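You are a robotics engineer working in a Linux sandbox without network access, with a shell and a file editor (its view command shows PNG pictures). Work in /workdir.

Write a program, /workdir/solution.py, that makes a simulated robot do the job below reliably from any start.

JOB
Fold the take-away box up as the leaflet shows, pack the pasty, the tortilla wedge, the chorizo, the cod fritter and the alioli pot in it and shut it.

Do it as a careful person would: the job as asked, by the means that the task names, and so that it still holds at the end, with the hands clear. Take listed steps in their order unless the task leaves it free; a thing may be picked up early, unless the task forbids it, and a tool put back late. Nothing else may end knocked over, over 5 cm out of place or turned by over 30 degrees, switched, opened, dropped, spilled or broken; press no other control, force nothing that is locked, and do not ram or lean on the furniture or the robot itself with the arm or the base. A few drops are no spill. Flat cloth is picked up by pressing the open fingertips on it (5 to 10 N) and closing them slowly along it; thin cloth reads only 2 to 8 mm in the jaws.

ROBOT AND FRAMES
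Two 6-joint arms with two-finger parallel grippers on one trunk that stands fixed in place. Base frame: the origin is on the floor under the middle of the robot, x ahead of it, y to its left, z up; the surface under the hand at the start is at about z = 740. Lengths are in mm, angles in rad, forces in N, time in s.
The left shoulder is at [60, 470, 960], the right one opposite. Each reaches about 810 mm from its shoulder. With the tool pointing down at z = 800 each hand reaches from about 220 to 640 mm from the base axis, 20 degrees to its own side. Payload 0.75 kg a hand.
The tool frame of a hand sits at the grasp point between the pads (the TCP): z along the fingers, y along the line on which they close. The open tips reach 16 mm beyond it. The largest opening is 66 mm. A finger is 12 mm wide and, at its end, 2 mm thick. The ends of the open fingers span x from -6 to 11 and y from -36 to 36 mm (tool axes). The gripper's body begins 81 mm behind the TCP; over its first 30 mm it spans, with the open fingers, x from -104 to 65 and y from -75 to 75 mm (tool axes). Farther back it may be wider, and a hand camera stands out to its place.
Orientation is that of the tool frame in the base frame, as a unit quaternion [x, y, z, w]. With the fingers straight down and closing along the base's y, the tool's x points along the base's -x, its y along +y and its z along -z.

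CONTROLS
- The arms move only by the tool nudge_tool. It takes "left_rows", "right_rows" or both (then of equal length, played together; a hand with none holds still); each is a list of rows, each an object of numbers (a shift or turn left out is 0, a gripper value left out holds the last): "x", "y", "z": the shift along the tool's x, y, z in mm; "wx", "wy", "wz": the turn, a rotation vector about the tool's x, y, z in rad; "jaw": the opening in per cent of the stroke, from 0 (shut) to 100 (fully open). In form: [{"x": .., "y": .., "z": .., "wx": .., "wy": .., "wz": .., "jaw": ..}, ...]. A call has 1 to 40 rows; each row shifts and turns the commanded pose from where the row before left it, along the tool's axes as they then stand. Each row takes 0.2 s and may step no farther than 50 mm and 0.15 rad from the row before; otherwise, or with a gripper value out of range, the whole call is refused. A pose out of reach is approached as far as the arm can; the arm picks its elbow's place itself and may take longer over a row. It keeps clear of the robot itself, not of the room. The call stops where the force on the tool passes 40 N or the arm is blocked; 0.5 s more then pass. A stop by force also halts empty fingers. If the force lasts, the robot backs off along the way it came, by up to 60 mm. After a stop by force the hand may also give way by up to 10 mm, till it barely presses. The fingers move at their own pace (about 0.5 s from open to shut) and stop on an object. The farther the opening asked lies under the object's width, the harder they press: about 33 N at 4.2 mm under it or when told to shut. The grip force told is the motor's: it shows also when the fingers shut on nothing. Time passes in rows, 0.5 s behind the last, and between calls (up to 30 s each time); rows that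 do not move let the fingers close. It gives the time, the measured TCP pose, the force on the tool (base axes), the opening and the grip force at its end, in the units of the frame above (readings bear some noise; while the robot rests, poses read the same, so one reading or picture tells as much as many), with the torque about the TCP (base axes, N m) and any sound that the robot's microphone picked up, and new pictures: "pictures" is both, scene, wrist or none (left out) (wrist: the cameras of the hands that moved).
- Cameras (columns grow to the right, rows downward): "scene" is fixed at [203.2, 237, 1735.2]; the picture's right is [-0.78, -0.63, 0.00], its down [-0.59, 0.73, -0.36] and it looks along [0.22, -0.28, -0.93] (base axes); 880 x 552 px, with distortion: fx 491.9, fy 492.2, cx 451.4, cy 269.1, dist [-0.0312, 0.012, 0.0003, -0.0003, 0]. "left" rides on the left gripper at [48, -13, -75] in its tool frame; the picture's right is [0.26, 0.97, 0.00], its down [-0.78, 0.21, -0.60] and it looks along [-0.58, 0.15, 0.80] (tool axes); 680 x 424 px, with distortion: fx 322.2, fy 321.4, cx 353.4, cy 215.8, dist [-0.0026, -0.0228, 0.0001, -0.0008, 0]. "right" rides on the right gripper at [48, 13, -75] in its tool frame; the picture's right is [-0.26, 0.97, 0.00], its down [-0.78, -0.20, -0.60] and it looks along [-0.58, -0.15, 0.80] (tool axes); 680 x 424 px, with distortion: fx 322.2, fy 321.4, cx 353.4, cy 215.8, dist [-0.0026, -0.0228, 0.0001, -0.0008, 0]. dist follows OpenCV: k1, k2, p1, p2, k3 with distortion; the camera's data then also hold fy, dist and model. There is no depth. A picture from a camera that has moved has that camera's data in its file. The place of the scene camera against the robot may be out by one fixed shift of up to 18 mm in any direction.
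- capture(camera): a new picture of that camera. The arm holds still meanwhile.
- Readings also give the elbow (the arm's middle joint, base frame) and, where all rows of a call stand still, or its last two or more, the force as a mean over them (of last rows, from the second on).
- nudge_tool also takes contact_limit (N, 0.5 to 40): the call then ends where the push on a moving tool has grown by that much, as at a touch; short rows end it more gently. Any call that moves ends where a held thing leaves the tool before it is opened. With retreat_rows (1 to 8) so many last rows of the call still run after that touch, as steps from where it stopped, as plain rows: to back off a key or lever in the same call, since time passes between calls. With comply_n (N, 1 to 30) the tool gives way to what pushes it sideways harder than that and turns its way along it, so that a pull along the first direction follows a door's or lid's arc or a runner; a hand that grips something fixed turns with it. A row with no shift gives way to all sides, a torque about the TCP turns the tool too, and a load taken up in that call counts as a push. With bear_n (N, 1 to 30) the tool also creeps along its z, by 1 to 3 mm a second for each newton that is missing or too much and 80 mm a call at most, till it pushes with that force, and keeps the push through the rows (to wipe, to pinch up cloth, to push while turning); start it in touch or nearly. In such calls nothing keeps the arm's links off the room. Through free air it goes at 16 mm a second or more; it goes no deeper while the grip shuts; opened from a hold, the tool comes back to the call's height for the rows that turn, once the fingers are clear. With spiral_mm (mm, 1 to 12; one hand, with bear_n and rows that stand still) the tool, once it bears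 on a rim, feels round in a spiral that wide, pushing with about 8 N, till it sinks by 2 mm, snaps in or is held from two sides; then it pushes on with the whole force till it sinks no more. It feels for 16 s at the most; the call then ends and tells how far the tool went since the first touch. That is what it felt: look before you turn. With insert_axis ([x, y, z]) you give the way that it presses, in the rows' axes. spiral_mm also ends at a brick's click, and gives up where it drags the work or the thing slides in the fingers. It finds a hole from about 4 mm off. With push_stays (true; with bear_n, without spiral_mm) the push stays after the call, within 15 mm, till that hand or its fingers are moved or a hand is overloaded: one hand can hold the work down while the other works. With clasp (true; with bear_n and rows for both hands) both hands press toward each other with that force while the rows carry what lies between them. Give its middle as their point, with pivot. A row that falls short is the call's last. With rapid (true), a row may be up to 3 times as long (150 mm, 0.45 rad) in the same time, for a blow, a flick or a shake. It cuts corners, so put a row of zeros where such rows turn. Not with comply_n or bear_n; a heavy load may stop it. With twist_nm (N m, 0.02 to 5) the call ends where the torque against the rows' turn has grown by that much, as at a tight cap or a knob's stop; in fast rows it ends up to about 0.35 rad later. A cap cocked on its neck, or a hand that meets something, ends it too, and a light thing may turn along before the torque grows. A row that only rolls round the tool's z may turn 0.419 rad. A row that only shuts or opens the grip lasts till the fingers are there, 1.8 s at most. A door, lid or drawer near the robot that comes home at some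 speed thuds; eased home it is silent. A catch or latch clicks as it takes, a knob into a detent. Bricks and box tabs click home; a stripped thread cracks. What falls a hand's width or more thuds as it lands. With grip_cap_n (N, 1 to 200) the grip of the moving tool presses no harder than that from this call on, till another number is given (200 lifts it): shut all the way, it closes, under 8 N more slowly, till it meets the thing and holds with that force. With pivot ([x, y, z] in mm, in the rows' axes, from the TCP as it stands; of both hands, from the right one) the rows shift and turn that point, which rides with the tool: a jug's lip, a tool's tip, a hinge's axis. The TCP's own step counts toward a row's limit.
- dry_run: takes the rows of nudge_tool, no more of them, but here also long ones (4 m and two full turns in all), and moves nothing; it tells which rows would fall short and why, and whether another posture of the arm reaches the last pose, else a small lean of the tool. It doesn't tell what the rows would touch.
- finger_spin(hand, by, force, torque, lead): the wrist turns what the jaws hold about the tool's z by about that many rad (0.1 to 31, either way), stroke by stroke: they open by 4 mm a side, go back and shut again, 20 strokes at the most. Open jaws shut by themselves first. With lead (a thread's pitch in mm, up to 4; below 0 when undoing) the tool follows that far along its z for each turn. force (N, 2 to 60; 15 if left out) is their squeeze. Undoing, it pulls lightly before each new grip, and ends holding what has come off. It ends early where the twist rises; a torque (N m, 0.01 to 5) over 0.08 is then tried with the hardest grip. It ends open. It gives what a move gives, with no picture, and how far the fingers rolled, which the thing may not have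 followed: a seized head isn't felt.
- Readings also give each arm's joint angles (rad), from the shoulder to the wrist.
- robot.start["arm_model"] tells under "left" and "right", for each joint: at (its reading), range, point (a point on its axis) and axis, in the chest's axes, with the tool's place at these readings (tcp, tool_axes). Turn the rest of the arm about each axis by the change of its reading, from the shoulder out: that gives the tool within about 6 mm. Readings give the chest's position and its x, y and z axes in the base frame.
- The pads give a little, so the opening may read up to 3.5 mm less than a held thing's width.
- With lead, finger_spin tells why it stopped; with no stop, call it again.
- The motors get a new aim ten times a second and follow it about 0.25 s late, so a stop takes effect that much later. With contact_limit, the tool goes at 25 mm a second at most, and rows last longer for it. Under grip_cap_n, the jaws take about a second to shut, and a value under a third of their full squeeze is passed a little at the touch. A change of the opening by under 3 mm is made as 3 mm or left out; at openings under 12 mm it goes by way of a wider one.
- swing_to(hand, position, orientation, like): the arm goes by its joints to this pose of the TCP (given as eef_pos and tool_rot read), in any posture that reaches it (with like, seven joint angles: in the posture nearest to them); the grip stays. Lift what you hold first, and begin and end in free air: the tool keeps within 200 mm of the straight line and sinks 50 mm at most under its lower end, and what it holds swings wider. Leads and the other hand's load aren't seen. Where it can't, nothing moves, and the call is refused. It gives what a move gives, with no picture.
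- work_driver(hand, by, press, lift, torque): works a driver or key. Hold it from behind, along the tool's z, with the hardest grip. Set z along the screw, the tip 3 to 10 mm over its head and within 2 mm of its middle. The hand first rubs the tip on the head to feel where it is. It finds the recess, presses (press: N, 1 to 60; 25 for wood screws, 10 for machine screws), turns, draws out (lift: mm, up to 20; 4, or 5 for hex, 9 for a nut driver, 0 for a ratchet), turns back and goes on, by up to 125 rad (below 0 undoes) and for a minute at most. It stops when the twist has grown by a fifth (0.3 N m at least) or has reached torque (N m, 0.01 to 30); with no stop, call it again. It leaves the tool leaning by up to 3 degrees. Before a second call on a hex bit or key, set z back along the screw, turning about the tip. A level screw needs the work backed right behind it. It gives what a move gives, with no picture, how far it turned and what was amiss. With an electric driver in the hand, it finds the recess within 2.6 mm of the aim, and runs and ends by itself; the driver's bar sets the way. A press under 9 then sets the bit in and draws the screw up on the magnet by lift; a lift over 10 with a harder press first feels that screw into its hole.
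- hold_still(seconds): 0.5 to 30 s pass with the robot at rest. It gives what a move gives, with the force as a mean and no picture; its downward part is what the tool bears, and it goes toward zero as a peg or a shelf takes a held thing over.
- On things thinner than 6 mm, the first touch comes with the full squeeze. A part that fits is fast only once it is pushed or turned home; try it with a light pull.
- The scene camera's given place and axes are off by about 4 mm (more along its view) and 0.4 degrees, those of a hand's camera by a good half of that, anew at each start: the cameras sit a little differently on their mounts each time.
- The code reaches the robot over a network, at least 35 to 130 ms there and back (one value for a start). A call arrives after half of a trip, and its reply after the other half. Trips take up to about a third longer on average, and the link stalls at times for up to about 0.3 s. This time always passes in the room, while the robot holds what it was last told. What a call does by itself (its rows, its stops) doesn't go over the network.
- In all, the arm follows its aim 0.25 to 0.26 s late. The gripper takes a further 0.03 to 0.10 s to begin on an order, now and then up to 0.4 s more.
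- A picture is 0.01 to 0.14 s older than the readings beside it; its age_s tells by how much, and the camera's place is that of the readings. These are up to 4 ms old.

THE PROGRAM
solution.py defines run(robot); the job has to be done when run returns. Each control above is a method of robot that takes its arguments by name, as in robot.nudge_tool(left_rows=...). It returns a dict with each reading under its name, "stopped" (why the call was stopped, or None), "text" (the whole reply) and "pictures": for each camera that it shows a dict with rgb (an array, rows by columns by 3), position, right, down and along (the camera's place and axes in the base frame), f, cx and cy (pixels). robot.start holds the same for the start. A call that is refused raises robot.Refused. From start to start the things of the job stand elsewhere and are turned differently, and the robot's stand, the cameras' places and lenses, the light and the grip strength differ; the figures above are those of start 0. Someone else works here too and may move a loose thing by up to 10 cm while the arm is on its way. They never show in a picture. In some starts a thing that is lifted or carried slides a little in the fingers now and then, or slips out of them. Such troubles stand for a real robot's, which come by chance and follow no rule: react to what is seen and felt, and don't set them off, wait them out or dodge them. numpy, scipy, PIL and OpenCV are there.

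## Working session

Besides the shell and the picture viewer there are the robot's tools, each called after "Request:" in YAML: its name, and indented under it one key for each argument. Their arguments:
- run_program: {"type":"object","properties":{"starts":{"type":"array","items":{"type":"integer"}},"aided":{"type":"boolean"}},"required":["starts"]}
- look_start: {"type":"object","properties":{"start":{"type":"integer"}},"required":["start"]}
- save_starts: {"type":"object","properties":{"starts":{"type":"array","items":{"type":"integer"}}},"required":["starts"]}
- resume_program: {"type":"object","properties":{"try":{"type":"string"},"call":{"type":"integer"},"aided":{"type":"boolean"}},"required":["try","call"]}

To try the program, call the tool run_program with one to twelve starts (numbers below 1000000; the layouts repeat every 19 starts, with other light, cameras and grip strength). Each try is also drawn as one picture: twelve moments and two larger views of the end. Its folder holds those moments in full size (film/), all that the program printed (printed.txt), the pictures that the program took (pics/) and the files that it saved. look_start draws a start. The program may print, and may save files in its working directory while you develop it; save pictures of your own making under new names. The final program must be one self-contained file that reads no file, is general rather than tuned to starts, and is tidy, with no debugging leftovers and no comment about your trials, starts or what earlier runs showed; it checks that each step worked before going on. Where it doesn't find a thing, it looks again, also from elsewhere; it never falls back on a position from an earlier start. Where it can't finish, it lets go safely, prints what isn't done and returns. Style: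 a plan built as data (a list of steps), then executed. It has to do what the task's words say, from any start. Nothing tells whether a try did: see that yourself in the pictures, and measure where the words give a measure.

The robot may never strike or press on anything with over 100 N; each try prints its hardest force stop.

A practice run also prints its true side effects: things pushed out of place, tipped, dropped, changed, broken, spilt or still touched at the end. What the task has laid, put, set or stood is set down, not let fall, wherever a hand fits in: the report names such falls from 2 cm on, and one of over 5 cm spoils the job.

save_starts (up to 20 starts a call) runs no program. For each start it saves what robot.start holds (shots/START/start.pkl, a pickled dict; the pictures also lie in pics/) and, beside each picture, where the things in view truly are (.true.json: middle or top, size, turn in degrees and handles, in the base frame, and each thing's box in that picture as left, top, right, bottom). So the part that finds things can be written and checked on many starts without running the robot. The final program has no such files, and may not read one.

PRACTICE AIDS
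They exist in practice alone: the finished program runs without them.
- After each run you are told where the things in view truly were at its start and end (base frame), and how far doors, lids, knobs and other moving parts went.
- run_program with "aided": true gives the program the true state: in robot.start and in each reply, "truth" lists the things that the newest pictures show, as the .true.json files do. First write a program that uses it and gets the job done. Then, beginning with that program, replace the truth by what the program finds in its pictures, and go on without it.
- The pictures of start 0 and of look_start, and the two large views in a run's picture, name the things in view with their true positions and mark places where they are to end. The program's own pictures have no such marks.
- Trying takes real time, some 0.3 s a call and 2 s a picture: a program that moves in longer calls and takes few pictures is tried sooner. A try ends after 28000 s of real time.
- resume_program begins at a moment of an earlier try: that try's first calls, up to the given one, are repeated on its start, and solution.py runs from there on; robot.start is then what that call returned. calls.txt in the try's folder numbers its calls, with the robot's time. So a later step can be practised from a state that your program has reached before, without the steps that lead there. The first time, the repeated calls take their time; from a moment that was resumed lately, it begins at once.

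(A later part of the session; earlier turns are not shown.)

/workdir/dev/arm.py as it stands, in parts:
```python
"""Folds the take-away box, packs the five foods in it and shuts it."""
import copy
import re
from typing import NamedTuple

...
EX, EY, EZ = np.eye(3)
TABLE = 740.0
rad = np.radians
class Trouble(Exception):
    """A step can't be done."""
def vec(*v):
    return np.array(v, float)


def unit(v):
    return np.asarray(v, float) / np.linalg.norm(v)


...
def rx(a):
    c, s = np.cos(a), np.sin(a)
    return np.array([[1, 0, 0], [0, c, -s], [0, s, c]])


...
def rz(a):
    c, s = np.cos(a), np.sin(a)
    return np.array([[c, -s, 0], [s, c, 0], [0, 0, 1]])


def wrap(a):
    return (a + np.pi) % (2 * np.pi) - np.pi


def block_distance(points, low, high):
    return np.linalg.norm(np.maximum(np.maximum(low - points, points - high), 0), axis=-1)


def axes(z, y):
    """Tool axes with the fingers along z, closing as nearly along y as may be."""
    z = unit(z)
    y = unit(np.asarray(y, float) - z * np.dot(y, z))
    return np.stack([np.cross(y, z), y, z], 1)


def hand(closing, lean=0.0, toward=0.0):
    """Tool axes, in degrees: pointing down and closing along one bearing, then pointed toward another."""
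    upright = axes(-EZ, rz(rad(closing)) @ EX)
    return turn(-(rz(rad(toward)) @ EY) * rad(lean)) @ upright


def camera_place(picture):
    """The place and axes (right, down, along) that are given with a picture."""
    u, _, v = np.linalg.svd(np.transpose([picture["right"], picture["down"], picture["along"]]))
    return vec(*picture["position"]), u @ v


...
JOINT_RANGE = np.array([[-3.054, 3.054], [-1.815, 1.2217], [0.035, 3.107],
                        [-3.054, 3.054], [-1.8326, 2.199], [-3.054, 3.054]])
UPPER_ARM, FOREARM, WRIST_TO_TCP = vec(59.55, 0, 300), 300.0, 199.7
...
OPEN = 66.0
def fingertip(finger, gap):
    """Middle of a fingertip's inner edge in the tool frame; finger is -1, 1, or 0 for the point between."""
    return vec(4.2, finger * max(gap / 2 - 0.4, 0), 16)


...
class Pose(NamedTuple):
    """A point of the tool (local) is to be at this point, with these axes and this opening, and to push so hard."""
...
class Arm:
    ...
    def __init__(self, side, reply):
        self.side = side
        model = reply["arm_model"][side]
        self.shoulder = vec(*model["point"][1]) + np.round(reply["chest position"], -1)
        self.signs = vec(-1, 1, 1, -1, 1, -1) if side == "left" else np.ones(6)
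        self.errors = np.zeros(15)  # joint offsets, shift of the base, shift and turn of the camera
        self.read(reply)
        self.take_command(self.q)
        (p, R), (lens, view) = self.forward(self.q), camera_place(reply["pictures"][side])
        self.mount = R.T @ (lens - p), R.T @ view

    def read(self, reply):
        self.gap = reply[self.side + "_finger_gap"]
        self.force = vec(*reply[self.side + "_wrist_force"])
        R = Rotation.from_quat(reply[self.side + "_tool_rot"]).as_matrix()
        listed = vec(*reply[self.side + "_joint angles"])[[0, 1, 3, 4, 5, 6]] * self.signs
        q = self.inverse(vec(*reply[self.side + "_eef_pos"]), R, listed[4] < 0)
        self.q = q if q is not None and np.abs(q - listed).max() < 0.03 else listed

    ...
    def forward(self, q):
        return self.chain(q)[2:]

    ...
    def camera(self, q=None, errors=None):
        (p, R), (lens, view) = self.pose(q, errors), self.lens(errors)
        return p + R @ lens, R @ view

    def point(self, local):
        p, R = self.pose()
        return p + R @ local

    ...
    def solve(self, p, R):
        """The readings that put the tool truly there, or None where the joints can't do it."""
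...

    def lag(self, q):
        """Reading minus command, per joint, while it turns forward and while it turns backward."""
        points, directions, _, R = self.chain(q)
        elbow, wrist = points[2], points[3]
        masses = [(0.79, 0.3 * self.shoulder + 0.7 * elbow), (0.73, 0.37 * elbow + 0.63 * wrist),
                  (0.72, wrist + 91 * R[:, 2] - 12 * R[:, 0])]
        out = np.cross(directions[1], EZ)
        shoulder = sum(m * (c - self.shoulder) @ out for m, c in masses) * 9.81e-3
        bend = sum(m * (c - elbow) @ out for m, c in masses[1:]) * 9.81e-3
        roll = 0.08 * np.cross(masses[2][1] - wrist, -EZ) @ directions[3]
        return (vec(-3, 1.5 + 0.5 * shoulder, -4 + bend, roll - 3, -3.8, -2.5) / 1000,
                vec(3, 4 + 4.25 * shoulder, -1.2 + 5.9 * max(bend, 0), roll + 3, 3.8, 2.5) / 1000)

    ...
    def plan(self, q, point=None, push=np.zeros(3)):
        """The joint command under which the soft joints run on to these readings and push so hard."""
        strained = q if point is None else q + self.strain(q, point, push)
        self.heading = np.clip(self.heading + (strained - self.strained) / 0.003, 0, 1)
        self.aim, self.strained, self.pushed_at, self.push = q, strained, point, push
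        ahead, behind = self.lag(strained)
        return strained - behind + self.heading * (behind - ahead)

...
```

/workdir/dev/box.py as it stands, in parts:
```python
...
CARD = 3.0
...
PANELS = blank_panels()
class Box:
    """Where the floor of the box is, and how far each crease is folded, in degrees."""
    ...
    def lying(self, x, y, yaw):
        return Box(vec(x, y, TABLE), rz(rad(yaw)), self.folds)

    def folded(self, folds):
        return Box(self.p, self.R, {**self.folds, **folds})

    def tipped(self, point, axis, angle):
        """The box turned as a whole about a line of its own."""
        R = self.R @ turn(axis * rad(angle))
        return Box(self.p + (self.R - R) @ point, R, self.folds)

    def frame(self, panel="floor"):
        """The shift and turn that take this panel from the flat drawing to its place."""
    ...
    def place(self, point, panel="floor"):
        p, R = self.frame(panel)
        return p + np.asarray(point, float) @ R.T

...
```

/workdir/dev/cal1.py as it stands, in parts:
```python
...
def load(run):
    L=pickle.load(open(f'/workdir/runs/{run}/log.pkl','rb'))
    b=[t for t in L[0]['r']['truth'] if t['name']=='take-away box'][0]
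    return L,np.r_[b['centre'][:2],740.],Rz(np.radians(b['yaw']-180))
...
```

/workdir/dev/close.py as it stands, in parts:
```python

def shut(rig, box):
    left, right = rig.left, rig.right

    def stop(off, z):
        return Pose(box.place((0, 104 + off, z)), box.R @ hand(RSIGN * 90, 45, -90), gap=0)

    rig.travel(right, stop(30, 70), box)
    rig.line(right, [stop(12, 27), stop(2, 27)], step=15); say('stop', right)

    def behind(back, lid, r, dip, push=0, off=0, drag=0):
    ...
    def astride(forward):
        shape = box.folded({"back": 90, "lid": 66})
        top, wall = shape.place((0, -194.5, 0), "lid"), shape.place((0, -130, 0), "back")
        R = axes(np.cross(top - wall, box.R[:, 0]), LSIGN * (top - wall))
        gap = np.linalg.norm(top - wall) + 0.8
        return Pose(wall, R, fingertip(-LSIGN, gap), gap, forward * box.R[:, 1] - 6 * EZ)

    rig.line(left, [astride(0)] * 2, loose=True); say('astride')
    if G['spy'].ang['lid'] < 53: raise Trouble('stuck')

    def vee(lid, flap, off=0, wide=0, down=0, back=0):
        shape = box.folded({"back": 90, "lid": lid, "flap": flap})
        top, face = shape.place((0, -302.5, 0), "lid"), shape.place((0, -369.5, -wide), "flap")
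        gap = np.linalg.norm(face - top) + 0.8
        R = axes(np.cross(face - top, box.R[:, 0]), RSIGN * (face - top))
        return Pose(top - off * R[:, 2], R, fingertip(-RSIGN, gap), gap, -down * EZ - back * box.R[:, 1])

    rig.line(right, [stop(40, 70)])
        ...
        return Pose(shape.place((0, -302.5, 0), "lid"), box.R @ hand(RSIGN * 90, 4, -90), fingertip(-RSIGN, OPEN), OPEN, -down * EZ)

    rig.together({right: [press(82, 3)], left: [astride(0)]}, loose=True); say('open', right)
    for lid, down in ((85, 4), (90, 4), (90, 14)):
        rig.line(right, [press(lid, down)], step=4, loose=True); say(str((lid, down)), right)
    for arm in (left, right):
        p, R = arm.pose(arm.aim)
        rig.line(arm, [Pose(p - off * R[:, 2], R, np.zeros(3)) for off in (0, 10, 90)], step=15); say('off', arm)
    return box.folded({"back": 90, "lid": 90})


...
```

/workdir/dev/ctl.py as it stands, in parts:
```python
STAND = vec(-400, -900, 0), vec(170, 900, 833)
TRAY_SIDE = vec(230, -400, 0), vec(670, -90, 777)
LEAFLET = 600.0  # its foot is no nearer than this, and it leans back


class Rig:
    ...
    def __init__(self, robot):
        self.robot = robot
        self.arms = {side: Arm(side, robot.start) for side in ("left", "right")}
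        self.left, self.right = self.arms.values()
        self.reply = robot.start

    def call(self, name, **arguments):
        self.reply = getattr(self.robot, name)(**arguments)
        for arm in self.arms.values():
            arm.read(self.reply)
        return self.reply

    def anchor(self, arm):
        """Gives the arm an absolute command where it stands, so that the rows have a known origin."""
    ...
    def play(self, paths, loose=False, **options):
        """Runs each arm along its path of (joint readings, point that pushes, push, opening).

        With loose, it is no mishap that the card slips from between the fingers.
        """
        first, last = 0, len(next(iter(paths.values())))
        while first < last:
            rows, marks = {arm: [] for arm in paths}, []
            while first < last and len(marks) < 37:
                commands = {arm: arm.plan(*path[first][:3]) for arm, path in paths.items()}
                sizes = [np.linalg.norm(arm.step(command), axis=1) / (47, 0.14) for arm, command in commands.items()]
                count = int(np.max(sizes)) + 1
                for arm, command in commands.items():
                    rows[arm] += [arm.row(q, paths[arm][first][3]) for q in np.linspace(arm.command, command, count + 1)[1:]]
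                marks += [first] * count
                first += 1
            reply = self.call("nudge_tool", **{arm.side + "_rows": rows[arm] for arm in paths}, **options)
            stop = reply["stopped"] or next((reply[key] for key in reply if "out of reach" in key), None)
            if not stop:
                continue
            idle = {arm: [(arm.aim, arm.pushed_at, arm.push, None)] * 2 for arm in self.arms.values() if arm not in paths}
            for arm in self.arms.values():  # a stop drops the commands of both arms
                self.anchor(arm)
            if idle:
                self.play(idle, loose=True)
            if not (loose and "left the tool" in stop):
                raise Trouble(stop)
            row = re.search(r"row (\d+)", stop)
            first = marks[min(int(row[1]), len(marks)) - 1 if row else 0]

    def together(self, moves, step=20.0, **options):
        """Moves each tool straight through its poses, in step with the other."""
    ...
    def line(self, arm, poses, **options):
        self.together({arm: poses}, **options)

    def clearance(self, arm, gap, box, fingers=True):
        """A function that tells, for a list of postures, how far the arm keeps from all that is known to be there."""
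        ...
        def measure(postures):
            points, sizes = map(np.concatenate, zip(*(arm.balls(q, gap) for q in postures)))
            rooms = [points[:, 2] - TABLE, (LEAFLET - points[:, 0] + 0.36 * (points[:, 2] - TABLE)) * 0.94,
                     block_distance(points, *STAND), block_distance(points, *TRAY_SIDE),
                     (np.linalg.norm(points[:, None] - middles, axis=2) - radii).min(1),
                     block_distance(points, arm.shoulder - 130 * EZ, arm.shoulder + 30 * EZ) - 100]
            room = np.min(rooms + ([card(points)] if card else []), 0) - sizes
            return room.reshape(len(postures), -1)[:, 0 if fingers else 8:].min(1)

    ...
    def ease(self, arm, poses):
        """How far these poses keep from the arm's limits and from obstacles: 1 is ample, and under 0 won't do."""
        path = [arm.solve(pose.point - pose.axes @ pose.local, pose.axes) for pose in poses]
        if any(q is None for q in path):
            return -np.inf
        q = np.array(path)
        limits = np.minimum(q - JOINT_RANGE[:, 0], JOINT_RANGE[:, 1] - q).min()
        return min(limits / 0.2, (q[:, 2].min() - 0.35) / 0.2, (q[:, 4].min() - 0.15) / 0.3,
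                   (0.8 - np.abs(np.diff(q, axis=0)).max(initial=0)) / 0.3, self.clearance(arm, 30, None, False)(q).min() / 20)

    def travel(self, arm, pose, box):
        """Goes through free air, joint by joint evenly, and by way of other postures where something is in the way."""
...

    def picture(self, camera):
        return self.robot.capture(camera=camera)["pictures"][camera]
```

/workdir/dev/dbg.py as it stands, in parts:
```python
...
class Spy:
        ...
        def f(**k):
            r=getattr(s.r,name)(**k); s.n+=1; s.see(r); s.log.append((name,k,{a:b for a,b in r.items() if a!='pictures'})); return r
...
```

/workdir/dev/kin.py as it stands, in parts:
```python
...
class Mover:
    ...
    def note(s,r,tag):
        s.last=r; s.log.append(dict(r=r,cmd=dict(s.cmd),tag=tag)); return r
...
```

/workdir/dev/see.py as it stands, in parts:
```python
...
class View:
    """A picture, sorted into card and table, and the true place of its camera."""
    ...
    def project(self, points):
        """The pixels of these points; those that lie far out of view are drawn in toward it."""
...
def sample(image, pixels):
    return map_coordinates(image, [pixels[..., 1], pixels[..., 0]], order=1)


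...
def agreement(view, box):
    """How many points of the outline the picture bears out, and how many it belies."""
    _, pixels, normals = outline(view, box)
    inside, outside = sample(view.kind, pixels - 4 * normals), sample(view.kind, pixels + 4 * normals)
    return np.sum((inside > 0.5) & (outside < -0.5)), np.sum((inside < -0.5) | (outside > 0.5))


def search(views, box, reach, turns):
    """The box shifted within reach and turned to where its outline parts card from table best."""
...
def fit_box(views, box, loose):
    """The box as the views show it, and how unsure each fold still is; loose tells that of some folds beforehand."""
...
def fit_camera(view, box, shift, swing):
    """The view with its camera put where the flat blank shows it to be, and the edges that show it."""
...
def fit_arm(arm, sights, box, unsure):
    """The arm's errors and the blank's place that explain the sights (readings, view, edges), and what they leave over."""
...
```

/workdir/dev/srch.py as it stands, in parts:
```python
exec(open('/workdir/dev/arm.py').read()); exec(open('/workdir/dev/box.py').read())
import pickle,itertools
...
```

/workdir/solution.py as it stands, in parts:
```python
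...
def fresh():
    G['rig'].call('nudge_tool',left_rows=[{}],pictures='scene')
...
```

View /workdir/view/a.png

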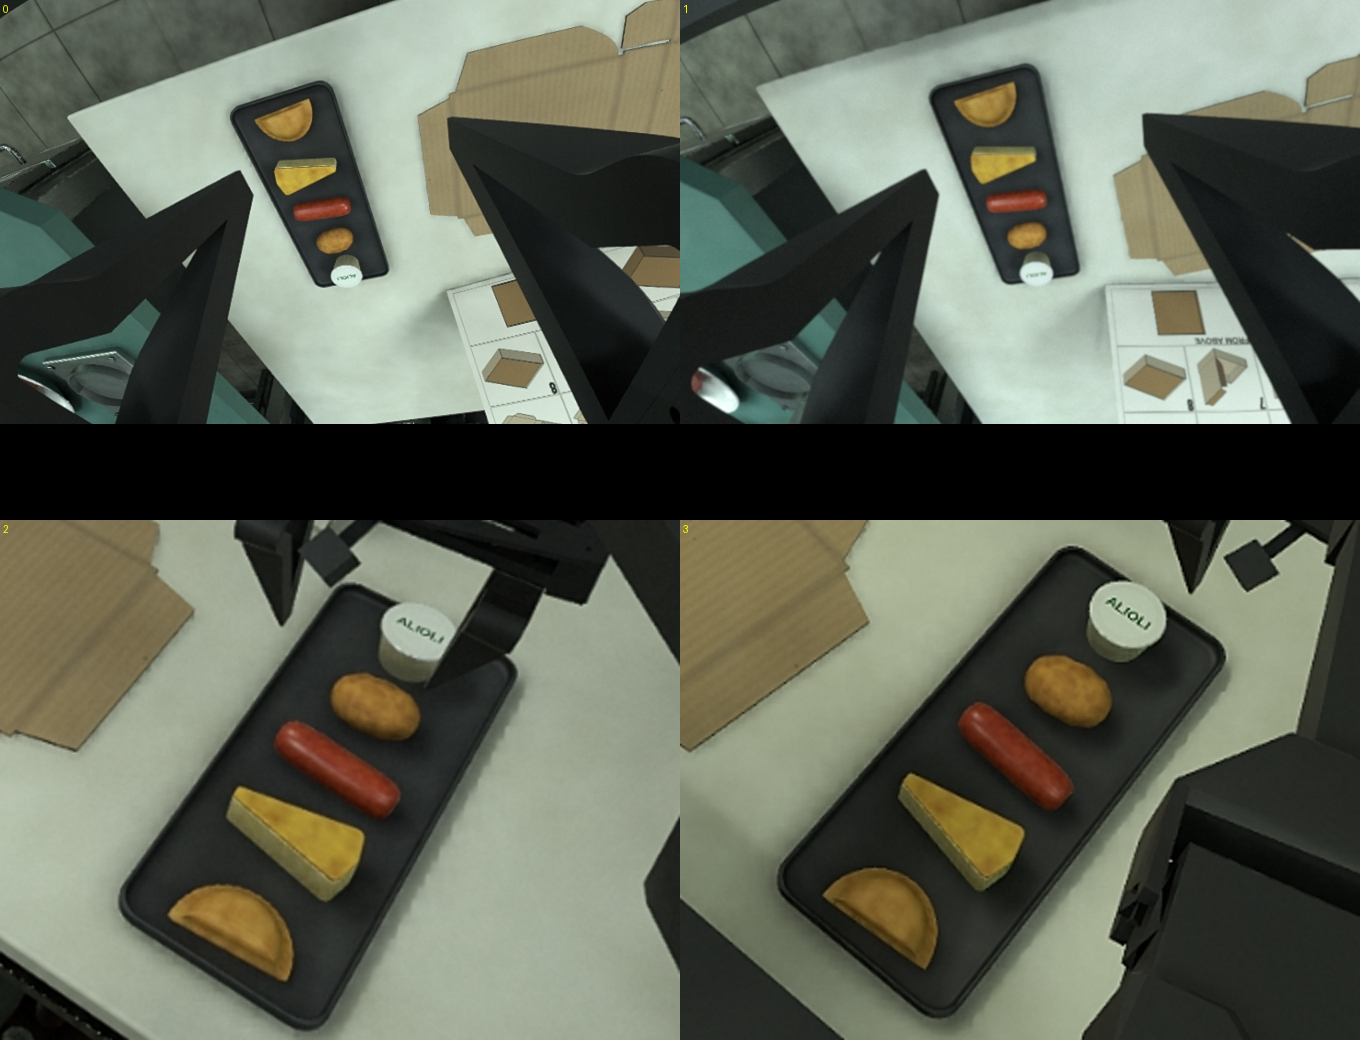

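```bash
cd /workdir/dev; mkdir -p old; cp fold.py lid.py close.py ctl.py dbg.py old/; python3 - <<'EOF'
s=open('ctl.py').read()
s=s.replace('''TRAY_SIDE = vec(230, -400, 0), vec(670, -90, 777)
LEAFLET = 600.0  # its foot is no nearer than this, and it leans back
''','''FOOD_TOP = TABLE + 37
''')
s=s.replace('''        self.reply = robot.start
''','''        self.reply = robot.start
        self.far = 590.0  # the table is known to be free up to this x, and the leaflet behind it leans back
        self.tray = -80.0  # the food stands to the right of this y
''')
s=s.replace("(LEAFLET - points[:, 0] + 0.36 * (points[:, 2] - TABLE)) * 0.94,","(self.far - points[:, 0] + 0.36 * (points[:, 2] - TABLE)) * 0.94,")
s=s.replace("block_distance(points, *TRAY_SIDE),","block_distance(points, vec(200, -450, 0), vec(700, self.tray, FOOD_TOP)),")
s=s.replace("rooms = [points[:, 2] - TABLE, (self.far - points[:, 0] + 0.36 * (points[:, 2] - TABLE)) * 0.94,","""behind = np.maximum(self.far - points[:, 0] + 0.36 * (points[:, 2] - TABLE), self.tray - points[:, 1])
            rooms = [points[:, 2] - TABLE, behind * 0.94,""")
s=s[:s.index('    def picture(self, camera):')].rstrip()+'\n'
open('ctl.py','w').write(s)
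EOF
cat > bench.py <<'EOF'


class Bench(Rig):
    """The robot with all that it has found out about the table and the box."""

    def __init__(self, robot):
        super().__init__(robot)
        self.scene = camera_place(robot.start["pictures"]["scene"])
        self.box = None
        self.edge = None  # x of the table's near edge
        self.hold = None  # the right hand's pose on the flap, while it holds that
        self.packed = []

    def views(self, arm, scene=True):
        pictures = self.call("nudge_tool", **{arm.side + "_rows": [{}]}, pictures="both" if scene else "wrist")["pictures"]
        return [View(pictures[arm.side], arm.camera())] + ([View(pictures["scene"], self.scene)] if scene else [])

    def viewpoints(self, arm, target, distance, bearing, slope, room=40):
        """The poses, with room around them, in which the hand's camera looks at the target from this side."""
        lens, view = arm.lens()
        along = -rz(rad(bearing)) @ vec(np.cos(rad(slope)), 0, np.sin(rad(slope)))
        poses = [Pose(target - distance * along, axes(along, rz(rad(roll)) @ EX) @ view.T, lens, OPEN) for roll in range(5, 360, 20)]
        measure = self.clearance(arm, OPEN, self.box)
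        return [pose for pose in poses if self.ease(arm, [pose]) > 0.7 and measure([arm.posture(pose)])[0] > room]

    def watch(self, arm, target, distance, bearing, slope):
        """Takes the hand's camera there, or as near as may be, with the picture's length along the table."""
        for more, aside, flatter in itertools.product((0, 40, -40), (0, 45, -45, 90, -90, 180), (0, 12, 24)):
            poses = self.viewpoints(arm, target, distance + more, bearing + aside, slope - flatter)
            if poses:
                pose = max(poses, key=lambda pose: abs((pose.axes @ arm.lens()[1])[1, 0])
                           - 0.2 * np.abs(arm.posture(pose) - arm.aim).max())
                return self.travel(arm, pose, self.box)
        raise Trouble(f"the {arm.side} hand finds no place to look from")

    def look(self, *changed, arm=None):
        """Measures the box anew; changed names the creases that may lie anywhere."""
        arm, loose = arm or self.left, dict.fromkeys(changed, 10)
        for distance, bearing, slope in ((330, 90, 90), (380, 135, 65), (400, 90, 55)):
            self.watch(arm, self.box.place((0, -30, 20)), distance, bearing, slope)
            views = self.views(arm)
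            for lost in (False, True):
                box = search(views, self.box, 140, np.arange(-36, 37, 4)) if lost else self.box
                box = fit_box(views, box, loose)[0]
                for panel in changed:
                    box = fit_box(views, scan_fold(views, box, panel), loose)[0]
                borne, belied = np.sum([agreement(view, box) for view in views], 0)
                report(self, box, borne, belied, views)
                if borne > 80 and belied < 0.12 * borne:
                    self.box = box
                    return box
        raise Trouble("the box can't be made out")


def table_edge(view):
    """The x at which the bright table begins."""
    xs = np.arange(130.0, 380, 2)
    points = np.stack(np.meshgrid(xs, np.arange(-200.0, 550, 10), [TABLE]), -1)[:, :, 0]
    profile = np.percentile(sample(view.light, view.project(points)), 75, axis=0)
    return xs[2 + np.argmax(profile[4:] - profile[:-4])]


def find_blank(bench):
    """Finds the flat blank in the scene picture, with the arms drawn aside if they hide too much of it."""
    picture = bench.robot.start["pictures"]["scene"]
    for arm in bench.arms.values():
        bench.anchor(arm)
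    for arm in (bench.left, bench.right, None):
        view = View(picture, bench.scene)
        box = search([view], Box(vec(470, 250, TABLE), np.eye(3)), 220, np.arange(-36, 37, 4))
        box = fit_box([view], box, {})[0]
        borne, belied = agreement(view, box)
        if borne > 110 and belied < 0.1 * borne:
            bench.box, bench.edge = box, table_edge(view)
            bench.far = max(bench.far, box.p[0] + 175)
            return
        if arm:
            park(bench, arm)
            picture = bench.robot.capture(camera="scene")["pictures"]["scene"]
    raise Trouble("the blank is not to be seen")


def park(bench, arm):
    bench.travel(arm, Pose(vec(380, np.sign(arm.shoulder[1]) * 420, 960), hand(90), gap=OPEN), bench.box)


def gauge(bench, side, stretch, count):
    """Learns how the arm truly stands against its readings, from pictures of the flat blank in many postures."""
    arm, first = bench.arms[side], side == "left"
    if not first:
        bench.look()
    blank = bench.box
    poses = [pose for y, x in zip(np.linspace(*stretch, 4), (-50, 50, -50, 50))
             for distance, bearing, slope in [(270, 0, 90)] + [(210, b, s) for b in range(0, 360, 45) for s in (70, 48)]
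             for pose in bench.viewpoints(arm, blank.place((x, y, 0)), distance, bearing, slope, room=60)]
    postures = np.array([arm.posture(pose) for pose in poses]) * (2, 1, 1, 1, 2, 0.7)
    chosen = [int(np.argmax([pose.point[2] for pose in poses]))]
    while len(chosen) < count:
        apart = np.linalg.norm(postures[:, None] - postures[chosen], axis=2).min(1)
        chosen.append(int(np.argmax(apart - 0.4 * np.linalg.norm(postures - postures.mean(0), axis=1))))
    sights, misfit = [], np.inf
    for index in chosen[:1] + sorted(chosen[1:], key=lambda k: postures[k, 5]):
        bench.travel(arm, poses[index], bench.box)
        view, edges = fit_camera(bench.views(arm, scene=False)[0], bench.box, 12, 0.04)
        borne, belied = agreement(view, bench.box)
        note(f'{borne}/{belied}', end=' ')
        if borne > 40 and belied < 0.1 * borne:
            sights.append((arm.q, view, edges))
            arm.errors, bench.box, misfit = fit_arm(arm, sights, blank, 1 if first else 0.01)
    note('\n   misfit %.2f' % misfit, np.round(arm.errors[:6] * 1000), arm.errors[6:12])
    if len(sights) < 0.7 * count or misfit > 3:
        bench.box = blank
        bench.look()
        raise Trouble("the pictures don't agree")
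    if first:
        park(bench, arm)
        bench.scene = fit_camera(bench.views(arm)[1], bench.box, 12, 0.007)[0].place
        bench.edge += bench.box.p[0] - blank.p[0]
EOF
cat >> see.py <<'EOF'


def scan_fold(views, box, panel):
    """The box with this crease at the angle that the views bear out best, or as it is if they bear that out as well."""

    def merit(shape):
        return sum(borne - 2 * belied for borne, belied in (agreement(view, shape) for view in views))

    best = max((box.folded({panel: angle}) for angle in range(0, 110, 8)), key=merit)
    return best if merit(best) > merit(box) + 6 else box
EOF
python3 - <<'EOF'
s=open('/workdir/dev/arm.py').read()
s=s.replace('import copy\n','import copy\nimport itertools\n')
s=s.replace('''    def lag(self, q):''','''    def posture(self, pose):
        return self.solve(pose.point - pose.axes @ pose.local, pose.axes)

    def lag(self, q):''')
open('/workdir/dev/arm.py','w').write(s)
s=open('/workdir/dev/ctl.py').read()
s=s.replace("path = [arm.solve(pose.point - pose.axes @ pose.local, pose.axes) for pose in poses]","path = [arm.posture(pose) for pose in poses]")
open('/workdir/dev/ctl.py','w').write(s)
EOF
cat > v3.py <<'EOF'
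"""offline: table edge + food colours"""
import pickle,json,glob,time,numpy as np
ns={}; exec(''.join(open(f).read() for f in ('arm.py','ctl.py','box.py','see.py','bench.py')),ns); globals().update(ns)
np.set_printoptions(precision=2,suppress=True,linewidth=200)
E=[]
for s in range(19):
    st=pickle.load(open(f'../shots/{s}/start.pkl','rb')); d=json.load(open(glob.glob(f'../shots/{s}/pics/*scene.true.json')[0]))
    if isinstance(d,dict): d=d.get('things',d)
    t={x['name']:x for x in d}
    v=View(st['pictures']['scene'],camera_place(st['pictures']['scene']))
    b=t['take-away box']; f=fit_box([v],Box(vec(*b['centre'][:2],TABLE),rz(rad(b['yaw']-180))),{})[0]; off=f.p-b['centre']
    E.append(round(table_edge(v)-off[0]-t['black order tray']['centre'][0]+210))
    if s in(0,1,2,4,9,16,18):
        print(s,*[(n[:4],c.round(2).tolist()) for n in('pasty','tortilla wedge','chorizo','cod fritter') if n in t for c in [np.array([sample(v.colour[...,k],v.project(np.array([t[n]['centre']])+off+[0,0,8]))[0] for k in range(3)],float)]])
print(E); print([ (x['name'],x.get('size')) for x in d if 'take' not in x['name']])
EOF
python3 v3.py
```

```text
0 ('past', [0.6, 0.44, 0.22]) ('tort', [0.69, 0.52, 0.21]) ('chor', [0.61, 0.29, 0.24]) ('cod ', [0.75, 0.53, 0.28])
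1 ('past', [0.84, 0.63, 0.31]) ('tort', [0.9, 0.72, 0.28]) ('chor', [0.71, 0.29, 0.19]) ('cod ', [0.8, 0.55, 0.28])
2 ('past', [0.82, 0.59, 0.3]) ('tort', [0.81, 0.6, 0.25]) ('chor', [0.71, 0.34, 0.29]) ('cod ', [0.79, 0.54, 0.28])
4 ('past', [0.23, 0.21, 0.17]) ('tort', [0.2, 0.21, 0.22]) ('chor', [0.15, 0.16, 0.16]) ('cod ', [0.16, 0.17, 0.18])
9 ('past', [0.74, 0.54, 0.26]) ('tort', [0.82, 0.64, 0.3]) ('chor', [0.74, 0.39, 0.34]) ('cod ', [0.81, 0.58, 0.31])
16 ('past', [0.69, 0.52, 0.27]) ('tort', [0.73, 0.59, 0.23]) ('chor', [0.61, 0.26, 0.17]) ('cod ', [0.7, 0.48, 0.24])
18 ('past', [0.6, 0.43, 0.2]) ('tort', [0.72, 0.55, 0.22]) ('chor', [0.63, 0.3, 0.26]) ('cod ', [0.66, 0.45, 0.21])
[-3, -7, -3, -5, -1, 1, -2, -2, 3, -4, -1, 2, 1, 3, -21, -1, 10, -5, 0]
[('pasty', [72.0, 39.0, 20.0]), ('tortilla wedge', [79.0, 40.0, 26.0]), ('chorizo', [80.0, 27.0, 24.0]), ('cod fritter', [56.0, 41.0, 28.0]), ('alioli pot', [49.0, 49.0, 31.0]), ('black order tray', [130.0, 320.0, 12.0])]
```

```bash
cd /workdir; cat runs/063_start0/printed.txt | cut -c1-170; tail -22 runs/061_start0/printed.txt | cut -c1-150; cat dev/e10.py; grep -n "def run" -A22 runs/064_start0/solution.py | cut -c1-170
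```

```text
down {'front': 89.7, 'top': 70.0, 'inner': 107.8, 'sideN': 88.3} gap 29.7 0.0 [ 2. -0.  4.]
cap6 {'front': 89.8, 'top': 69.8, 'inner': 108.0, 'sideN': 88.3} gap 10.4 8.3 [-1.  1.  3.]
held {'front': 89.8, 'top': 69.8, 'inner': 108.2, 'sideN': 88.3} gap 10.4 7.5 [-2. -0.  4.]
cap12 {'front': 90.0, 'top': 73.4, 'inner': 106.8, 'sideN': 88.5} gap 8.7 13.1 [ 3. -0.  5.]
held {'front': 90.0, 'top': 75.5, 'inner': 104.8, 'sideN': 88.6} gap 8.7 13.4 [2. 0. 4.]
cap200 {'front': 90.0, 'top': 75.8, 'inner': 104.5, 'sideN': 88.6} gap 8.7 13.2 [2. 0. 4.]
cap8 {'front': 90.0, 'top': 76.1, 'inner': 104.2, 'sideN': 88.6} gap 8.7 13.3 [2. 1. 5.]
down12 {'front': 90.0, 'top': 78.3, 'inner': 102.1, 'sideN': 88.7} gap 8.7 13.5 [ 1.  0. 10.]
   SOUND ['heard: click, click'] ['heard']
open {'front': 89.5, 'top': 80.9, 'inner': 98.2, 'sideN': 88.7} gap 29.7 0.1 [ 2.  1. -4.]
out {'front': 89.5, 'top': 80.9, 'inner': 98.2, 'sideN': 88.7} gap 29.7 0.0 [-0.  1. -5.]
held {'front': 89.5, 'top': 80.9, 'inner': 98.2, 'sideN': 88.7} gap 29.7 0.1 [ 2.  0. -3.]
CHECKPOINT home 131
(77, 8, 10, 42, 7, 2) #100 box [402, 302, 741] y-180 t0 sideN=91 sideF=91 front=83 top=96 earFf=103 earNf=100 inner=7 | gap 42.3 F [-3  1  5] gf 0
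(90, 8, 10, 42, 7, 12) #101 box [402, 302, 742] y-180 t0 sideN=90 sideF=90 front=91 top=89 earFf=101 earNf=100 inner=4 | gap 42.8 F [-1  6 -1] gf 2
(90, 8, 40, 50, 2, 12) #102 box [402, 302, 742] y-179 t0 sideN=88 sideF=88 front=91 top=70 earFf=93 earNf=93 | gap 51.2 F [-6  4  3] gf 1
(90, 9, 10, 48, 5, 10) #103 box [402, 302, 742] y-179 t0 sideN=89 sideF=89 front=91 top=90 earFf=93 earNf=93 inner=6 | gap 48.7 F [-1  4 -3] gf 2
(58, 34, 2, 12, 8) #104 box [402, 302, 741] y-179 t0 sideN=90 sideF=90 front=91 top=99 earFf=92 earNf=92 inner=19 | gap 46.2 F [-5  4  8] gf 1
    tip [-1.  53.6 31. ]
(62, 25, -4, 16, 7) #105 box [402, 302, 741] y-179 t0 sideN=90 sideF=90 front=90 top=99 earFf=91 earNf=91 inner=36 | gap 39.8 F [-3  3  7] gf 2
    tip [-3.1 60.7 20.2]
(68, 18, -7, 16, 6) #107 box [401, 302, 742] y-179 t0 sideN=90 sideF=90 front=90 top=98 earFf=90 earNf=90 inner=49 | gap 34.4 F [ 4  1 -2] gf 3
    tip [-5.7 66.9 12.2]
(73, 12, -7, 14, 6) #108 box [404, 301, 741] y-179 t0 sideN=90 sideF=90 front=90 top=98 earFf=90 earNf=90 inner=53 | gap 31.1 F [0 1 7] gf 3
    tip [-2.4 69.5 11.7]
(74, 4, -7, 12, 6) #111 box [404, 301, 741] y-179 t0 sideN=90 sideF=90 front=89 top=97 earFf=90 earNf=90 inner=58 | gap 29.7 F [-6  4  5] gf 4
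    tip [-1.6 70.8  4.4]
(82, 4, -7, 2, 4) #112 box [407, 300, 743] y-180 t1 sideN=89 sideF=89 front=89 top=88 earFf=90 earNf=90 inner=75 | gap 23.5 F [ 1  0 -4] gf 14
    tip [ 1.4 76.1  8.3]
(93, 4, -7, 0, 3) #114 box [409, 300, 743] y180 t1 sideN=88 sideF=88 front=90 top=72 earFf=90 earNf=90 inner=108 | gap 8.7 F [ 4 -1  2] gf 27
    tip [ 4.5 89.8  9.4]
E #115 box [409, 300, 743] y-180 t1 sideN=88 sideF=88 front=90 top=72 earFf=90 inner=108 | gap 8.7 F [2 0 2] gf 33
open #116 box [409, 301, 741] y-180 t0 sideN=88 sideF=88 front=90 top=70 earFf=90 inner=108 | gap 29.7 F [ 7 -4 -4] gf 0
out #117 box [409, 301, 741] y-180 t0 sideN=88 sideF=88 front=90 top=70 earFf=90 inner=108 | gap 29.7 F [ 0  0 -6] gf 0
CHECKPOINT rolled 118
def seen_lid(b):
    b=seen(b); a=G['spy'].ang; return b.folded({'back':a['back'],'lid':a['lid']})
def run(robot):
    spy,rig,f=begin(robot,ck='063_start0/ck_home.pkl'); L,R=rig.left,rig.right
    G['hide']=('earNb','earFb','earFf','earNf','top','inner','front','sideN','sideF')
    try:
        b=seen(Box(None,None,{**f,'near side':89,'far side':89}))
        b=seen(drag(rig,b,385,140))
        b=seen_lid(raise_back(rig,b)); say('back')
        b=seen_lid(turn_round(rig,b,385,100,-174)); say('turned'); look()
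        pin(rig,R,b,35); b=seen_lid(b)
        checkpoint(spy,rig,'turned',b.folds)
        for g in (wing_grips('near',-1),wing_grips('far',1),FLAP_GRIPS): b=seen_lid(fold_on_lid(rig,b,g))
        unpin(rig,R); look()
        checkpoint(spy,rig,'wings',b.folds)
    except Trouble as e: print(e)
    finally: pickle.dump(spy.log,open('log.pkl','wb'))
869:def run(robot):
870-    spy,rig,f=begin(robot,ck='063_start0/ck_home.pkl'); L,R=rig.left,rig.right
871-    G['hide']=('earNb','earFb','earFf','earNf','top','inner','front','sideN','sideF')
872-    try:
873-        b=seen(Box(None,None,{**f,'near side':89,'far side':89}))
874-        b=seen(drag(rig,b,385,140))
875-        b=seen_lid(raise_back(rig,b)); say('back')
876-        b=seen_lid(turn_round(rig,b,385,100,-174)); say('turned'); look()
877-        pin(rig,R,b,35); b=seen_lid(b)
878-        checkpoint(spy,rig,'turned',b.folds)
879-        for g in (wing_grips('near',-1),wing_grips('far',1),FLAP_GRIPS): b=seen_lid(fold_on_lid(rig,b,g))
880-        unpin(rig,R); look()
881-        checkpoint(spy,rig,'wings',b.folds)
882-    except Trouble as e: print(e)
883-    finally: pickle.dump(spy.log,open('log.pkl','wb'))
```

```bash
cd /workdir/dev; cat > fold.py <<'EOF'


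# ---------------------------------------------------------------- folding the base

def steps(*marks, by=5.0):
    """Values that run from each mark to the next in even steps, without the first."""
    return np.concatenate([np.linspace(a, b, int(abs(b - a) / by) + 2)[1:] for a, b in zip(marks, marks[1:])])


def sweep(make, keys, per):
    """Poses made from values that run evenly from each key to the next."""
    poses = []
    for a, b in zip(keys, keys[1:]):
        count = int(np.abs(np.subtract(b, a) / per).max()) + 1
        poses += [make(*values) for values in np.linspace(a, b, count + 1)[1:]]
    return poses


class Crease:
    """The plane across a crease, for one hand: out runs toward the free edge of the unfolded panel."""

    def __init__(self, box, panel, inner, shift=(0, 0, 0)):
        parent, point, out, _ = PANELS[panel]
        self.origin = box.place(point + shift, parent)
        R = box.frame(parent)[1]
        self.out, self.up, self.inner = R @ out, R[:, 2], inner

    def way(self, angle):
        return np.cos(rad(angle)) * self.out + np.sin(rad(angle)) * self.up

    def on(self, angle, r, lift=0.0):
        """A point of the panel, r from the crease and lift above its middle plane."""
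        return self.origin + r * self.way(angle) + lift * self.way(angle + 90)

    def tool(self, angle):
        """Jaws across the crease, the fingers pointing at it along the panel as folded by this angle."""
        return axes(-self.way(angle), self.inner * self.way(angle + 90))


class Grip(NamedTuple):
    """A hold on the faces of a panel: where the fingertips lie on the flat blank, and where they point."""
    panel: str
    spot: tuple
    bearing: float
    inner: int

    def pose(self, box, back=0.0, gap=None, push=np.zeros(3)):
        p, R = box.frame(self.panel)
        tool = R @ axes(rz(rad(self.bearing)) @ EX, self.inner * EZ)
        return Pose(p + R @ vec(*self.spot, CARD / 2) - back * tool[:, 2], tool, gap=gap, push=push)


FLAP = Grip("flap", (0, -355), 90, 1)
LINER = Grip("liner", (0, 182), -90, -1)


def has_card(arm):
    return 0.8 < arm.gap < 5


def check_grip(arm, panel):
    if not has_card(arm):
        raise Trouble(f"the {arm.side} hand has no hold on the {panel}")


def riding(arm, box, panel="floor"):
    """A function that gives the hand's pose for another shape or place of the box, as it now sits on this panel."""
    (p, R), (P, Q) = box.frame(panel), arm.pose(arm.aim)

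    def pose(other, push=np.zeros(3)):
        shift, swing = other.frame(panel)
        return Pose(shift + swing @ R.T @ (P - p), swing @ R.T @ Q, np.zeros(3), push=push)

    return pose


def lies_at(box, goal, shift=12, swing=4):
    return np.linalg.norm(box.p - goal.p) < shift and abs(wrap(rad(box.yaw - goal.yaw))) < rad(swing)


def slide(bench):
    """Presses both left fingertips on the floor of the flat blank and takes it to where both hands can work on it."""
    arm, box = bench.left, bench.look()
    goal = box.lying(max(385, bench.edge + 112), np.clip(box.p[1], 345, 365), 0)
    if lies_at(box, goal, 20):
        return

    def pose(b, z, press=0):
        return Pose(b.place(z * EZ), hand(b.yaw), gap=OPEN, push=-press * EZ)

    bench.travel(arm, pose(box, 75), box)
    bench.line(arm, [pose(box, 10)], step=15)
    bench.line(arm, [pose(box, CARD), pose(box, CARD, 12)], step=3)
    bench.line(arm, [pose(goal, CARD, 12)], step=10)
    bench.line(arm, [pose(goal, CARD), pose(goal, 10), pose(goal, 75)], step=15)
    bench.box = goal
    if not lies_at(bench.look(), goal, 20, 6):
        raise Trouble("the blank has not come along")


def lift_lid(bench, x=-20):
    """The left hand holds the back wall down while one right finger bears on the end of the flap and raises it."""
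    left, right, box = bench.left, bench.right, bench.box

    def pin(z, press=0):
        return Pose(box.place((x, -125, z)), box.R @ hand(180, 33, -90), vec(-0.6, 0, 16), OPEN, -press * EZ)

    bench.travel(left, pin(70), box)
    bench.line(left, [pin(12)], step=15)
    bench.line(left, [pin(CARD), pin(CARD, 22)], step=3)
    crease, length = Crease(box.folded({"back": 0}), "lid", 1, (x, 0, 0)), 233

    def tip(angle, back=-2, lift=-1.0, down=0, push=0, tool=None):
        return Pose(crease.on(angle, length + back, lift), crease.tool(tool or 77 - angle / 3), fingertip(-1, OPEN), OPEN,
                    -down * EZ - push * crease.way(angle))

    def hook(a):
        return tip(a, np.interp(a, (0, 40), (-6, -26)), tool=np.interp(a, (20, 60), (55, 42)))

    bench.travel(right, tip(0, 10, 80), box)
    bench.line(right, [tip(0, 10, 8)], step=15)
    bench.line(right, [tip(0, 8), tip(0, 8, down=16)], step=3)
    bench.line(right, [tip(0, down=16)] + [tip(0, down=d, push=19) for d in (16, 13, 10, 7, 4, 2, 0)]
               + [tip(a, push=19) for a in np.r_[steps(0, 3, by=1), steps(3, 29, by=2.5)]], step=12); say('raised', right)
    bench.line(right, [tip(a, push=19) for a in steps(29, 9, by=4)] + [tip(9), tip(9, 14), tip(0, 14, 4, tool=55)]); say('back', right)
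    bench.line(right, [tip(0, -6, 4, tool=55)] + [hook(a) for a in steps(0, 58, by=4)]); say('top', right)
    bench.line(right, [hook(a) for a in steps(58, 20, by=6)], step=30)
    box = box.folded({"back": 0, "lid": 27, "flap": 8})
    bench.line(right, [FLAP.pose(box, gap=g) for g in (OPEN, 0, 0, 0)], grip_cap_n=200); say('held', right)
    bench.line(left, [pin(CARD), pin(10), pin(90)], step=15)
    if has_card(right):
        bench.box = box


def hold_flap(bench):
    """Sees to it that the right hand has the flap, by which it steadies, rolls and moves the box."""
    right, box = bench.right, bench.box
    if not has_card(right):
        if box.folds.get("lid", 0) + box.folds.get("back", 0) < 14:
            lift_lid(bench)
        else:
            bench.travel(right, FLAP.pose(box, back=50, gap=OPEN), box)
            bench.line(right, [FLAP.pose(box, gap=g) for g in (OPEN, 0, 0, 0)], step=15, grip_cap_n=200)
        check_grip(right, "flap")
        bench.look()
    bench.rest = Pose(*right.pose(right.aim), np.zeros(3))
    return riding(right, bench.box, "flap")


def bring(bench, x, y):
    """Drags the box there by its flap. Gives the box, and the right hand's pose as a function of the box."""
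    for _ in range(3):
        flap, goal = hold_flap(bench), bench.box.lying(max(x, bench.edge + 103), y, 0)
        if lies_at(bench.box, goal):
            return bench.box, flap
        bench.rest = None
        bench.line(bench.right, [flap(goal)], step=15)
        bench.box = goal
        bench.look()
    raise Trouble("the box doesn't follow the hand")


def rolled(box, edge, angle):
    """The box rolled about a lengthwise edge that stays on the table."""
    return box.tipped(vec(edge, 0, 0), EY * np.sign(edge), angle)


def fold_side(bench, grip, place, edge, roll=27):
    """The right hand rolls the box to bring the side off the table; the left takes it and folds it well past upright."""
    left, right = bench.left, bench.right
    box, flap = bring(bench, *place)

    def at(angle, tilt=0, **options):
        return grip.pose(rolled(box, edge, tilt).folded({grip.panel: angle}), **options)

    first = max(32, box.folds.get(grip.panel, 0))
    laid = max(first, 67)
    bench.line(right, [flap(rolled(box, edge, a)) for a in steps(0, roll)]); say('rolled', right)
    bench.travel(left, at(first, roll - 2, back=75, gap=OPEN), rolled(box, edge, roll))
    bench.line(left, [at(first, roll - 2)], step=15); say('around')
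    bench.line(left, [at(first, roll - 2, gap=0)] * 4, grip_cap_n=200); say('shut')
    check_grip(left, grip.panel)
    path = np.linspace((first, roll - 2), (laid, 0), 10)[1:]
    bench.together({left: [at(*values) for values in path], right: [flap(rolled(box, edge, tilt)) for _, tilt in path]}, step=30); say('laid')
    bench.line(left, [at(a, push=-3 * EZ) for a in steps(laid, 141)], step=30); say('over')
    bench.call("hold_still", seconds=3)
    bench.line(left, [at(a) for a in steps(141, 84, by=7)], step=30)
    bench.line(left, [at(84, gap=30)] * 2 + [at(82, back=80)]); say('free')
    bench.box = box.folded({grip.panel: 81})


def fold_ear(bench, grip):
    arm = bench.left
    box, _ = bring(bench, 390, 330)

    def at(angle, **options):
        return grip.pose(box.folded({grip.panel: angle}), **options)

    first = box.folds.get(grip.panel, 0)
    bench.travel(arm, at(first, back=50, gap=40), box)
    bench.line(arm, [at(first)], step=15)
    bench.line(arm, [at(first, gap=0)] * 3 + [at(a) for a in steps(first, 155, by=6)], step=30); say('over')
    check_grip(arm, grip.panel)
    bench.call("hold_still", seconds=3)
    bench.line(arm, [at(a) for a in steps(155, 100, by=6)] + [at(92, gap=26), at(85), at(85, back=50)], step=30); say('free')
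    bench.box = box.folded({grip.panel: 84})


def front(wall, rim, liner):
    return {"front": wall, "rim": rim, "liner": liner}


def crease_front(bench, roll=25):
    """Takes the liner, creases the rim along the top of the front wall, and raises that wall part of the way."""
    left, right = bench.left, bench.right
    box, flap = bring(bench, 400, 300)

    def at(wall, rim, liner, along=0, down=0, tilt=0, **options):
        shape = rolled(box, -96.5, tilt).folded(front(wall, rim, liner))
        return LINER.pose(shape, push=-along * shape.frame("front")[1][:, 1] - down * EZ, **options)

    bench.line(right, [flap(rolled(box, -96.5, a)) for a in steps(0, roll)]); say('rolled', right)
    first, taut, laid = (11, 13, 11, 0, 0, roll - 2), (15, 14, 12, 10, 0, roll - 2), (24, 32, 13, 14, 0, 0)
    bench.travel(left, at(*first, back=75, gap=OPEN), rolled(box, -96.5, roll))
    bench.line(left, [at(*first)], step=15); say('around')
    bench.line(left, [at(*first, gap=0)] * 4, grip_cap_n=200); say('shut')
    check_grip(left, "liner")
    bench.line(left, sweep(at, [first, taut], 6))
    path = np.linspace(taut, laid, 9)[1:]
    bench.together({left: [at(*values) for values in path],
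                    right: [flap(rolled(box, -96.5, values[-1])) for values in path]}, step=30); say('laid')
    bench.line(right, [flap(box.folded({"lid": a})) for a in steps(box.folds["lid"], 52)], step=30)
    bench.box = box = box.folded({"lid": 52})
    bench.rest = flap(box)
    keys = [laid[:5], (38, 74, 14, 12, 0), (14, 118, 14, 8, 3), (30, 104, 10, 10, 0), (66, 76, 5, 10, 0), (34, 70, 5, 0, 0)]
    for a, b in zip(keys, keys[1:]):
        bench.line(left, sweep(at, [a, b], 5), step=30); say(str(b))
        if b[1] > 110:
            bench.call("hold_still", seconds=3)
    bench.line(left, [at(32, 70, 5, gap=30)] * 2 + [at(32, 70, 5, back=60)], step=30); say('free')
    bench.box = box.folded(front(30, 70, 4))


def roll_over(bench):
    """The outer finger stands the front wall up and backs it, while the inner one rolls the liner down inside."""
    arm = bench.left
    box, _ = bring(bench, 400, 300)

    def outer(wall, height):
        return box.folded({"front": wall}).place((0, 101.5 + height, 0), "front")

    def tool(lean):
        return box.R @ axes(rx(-rad(lean)) @ -EZ, EY)

    def behind(wall, push=0):
        return Pose(outer(wall, 49) + np.interp(wall, (30, 90), (9, 10)) * tool(4)[:, 2], tool(4), fingertip(1, OPEN), OPEN,
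                    -push * (box.R[:, 1] + 0.25 * EZ))

    def astride(wall, depth, lean, gap, down, inward):
        return Pose(outer(wall, 48 - depth), tool(lean), fingertip(1, gap), gap, -inward * box.R[:, 1] - down * EZ)

    def swung(y, z, lean, down, inward, gap=None):
        width = (103 - y) * np.cos(rad(lean)) + max(-lean - 5.5, 0) * 0.017 * (49.5 - z)
        return Pose(box.place((0, y, z)), tool(lean), fingertip(-1, width), width if gap is None else gap,
                    -inward * box.R[:, 1] - down * EZ)

    start = box.folds["front"]
    ready = behind(start)._replace(point=behind(start).point + 8 * box.R[:, 1])
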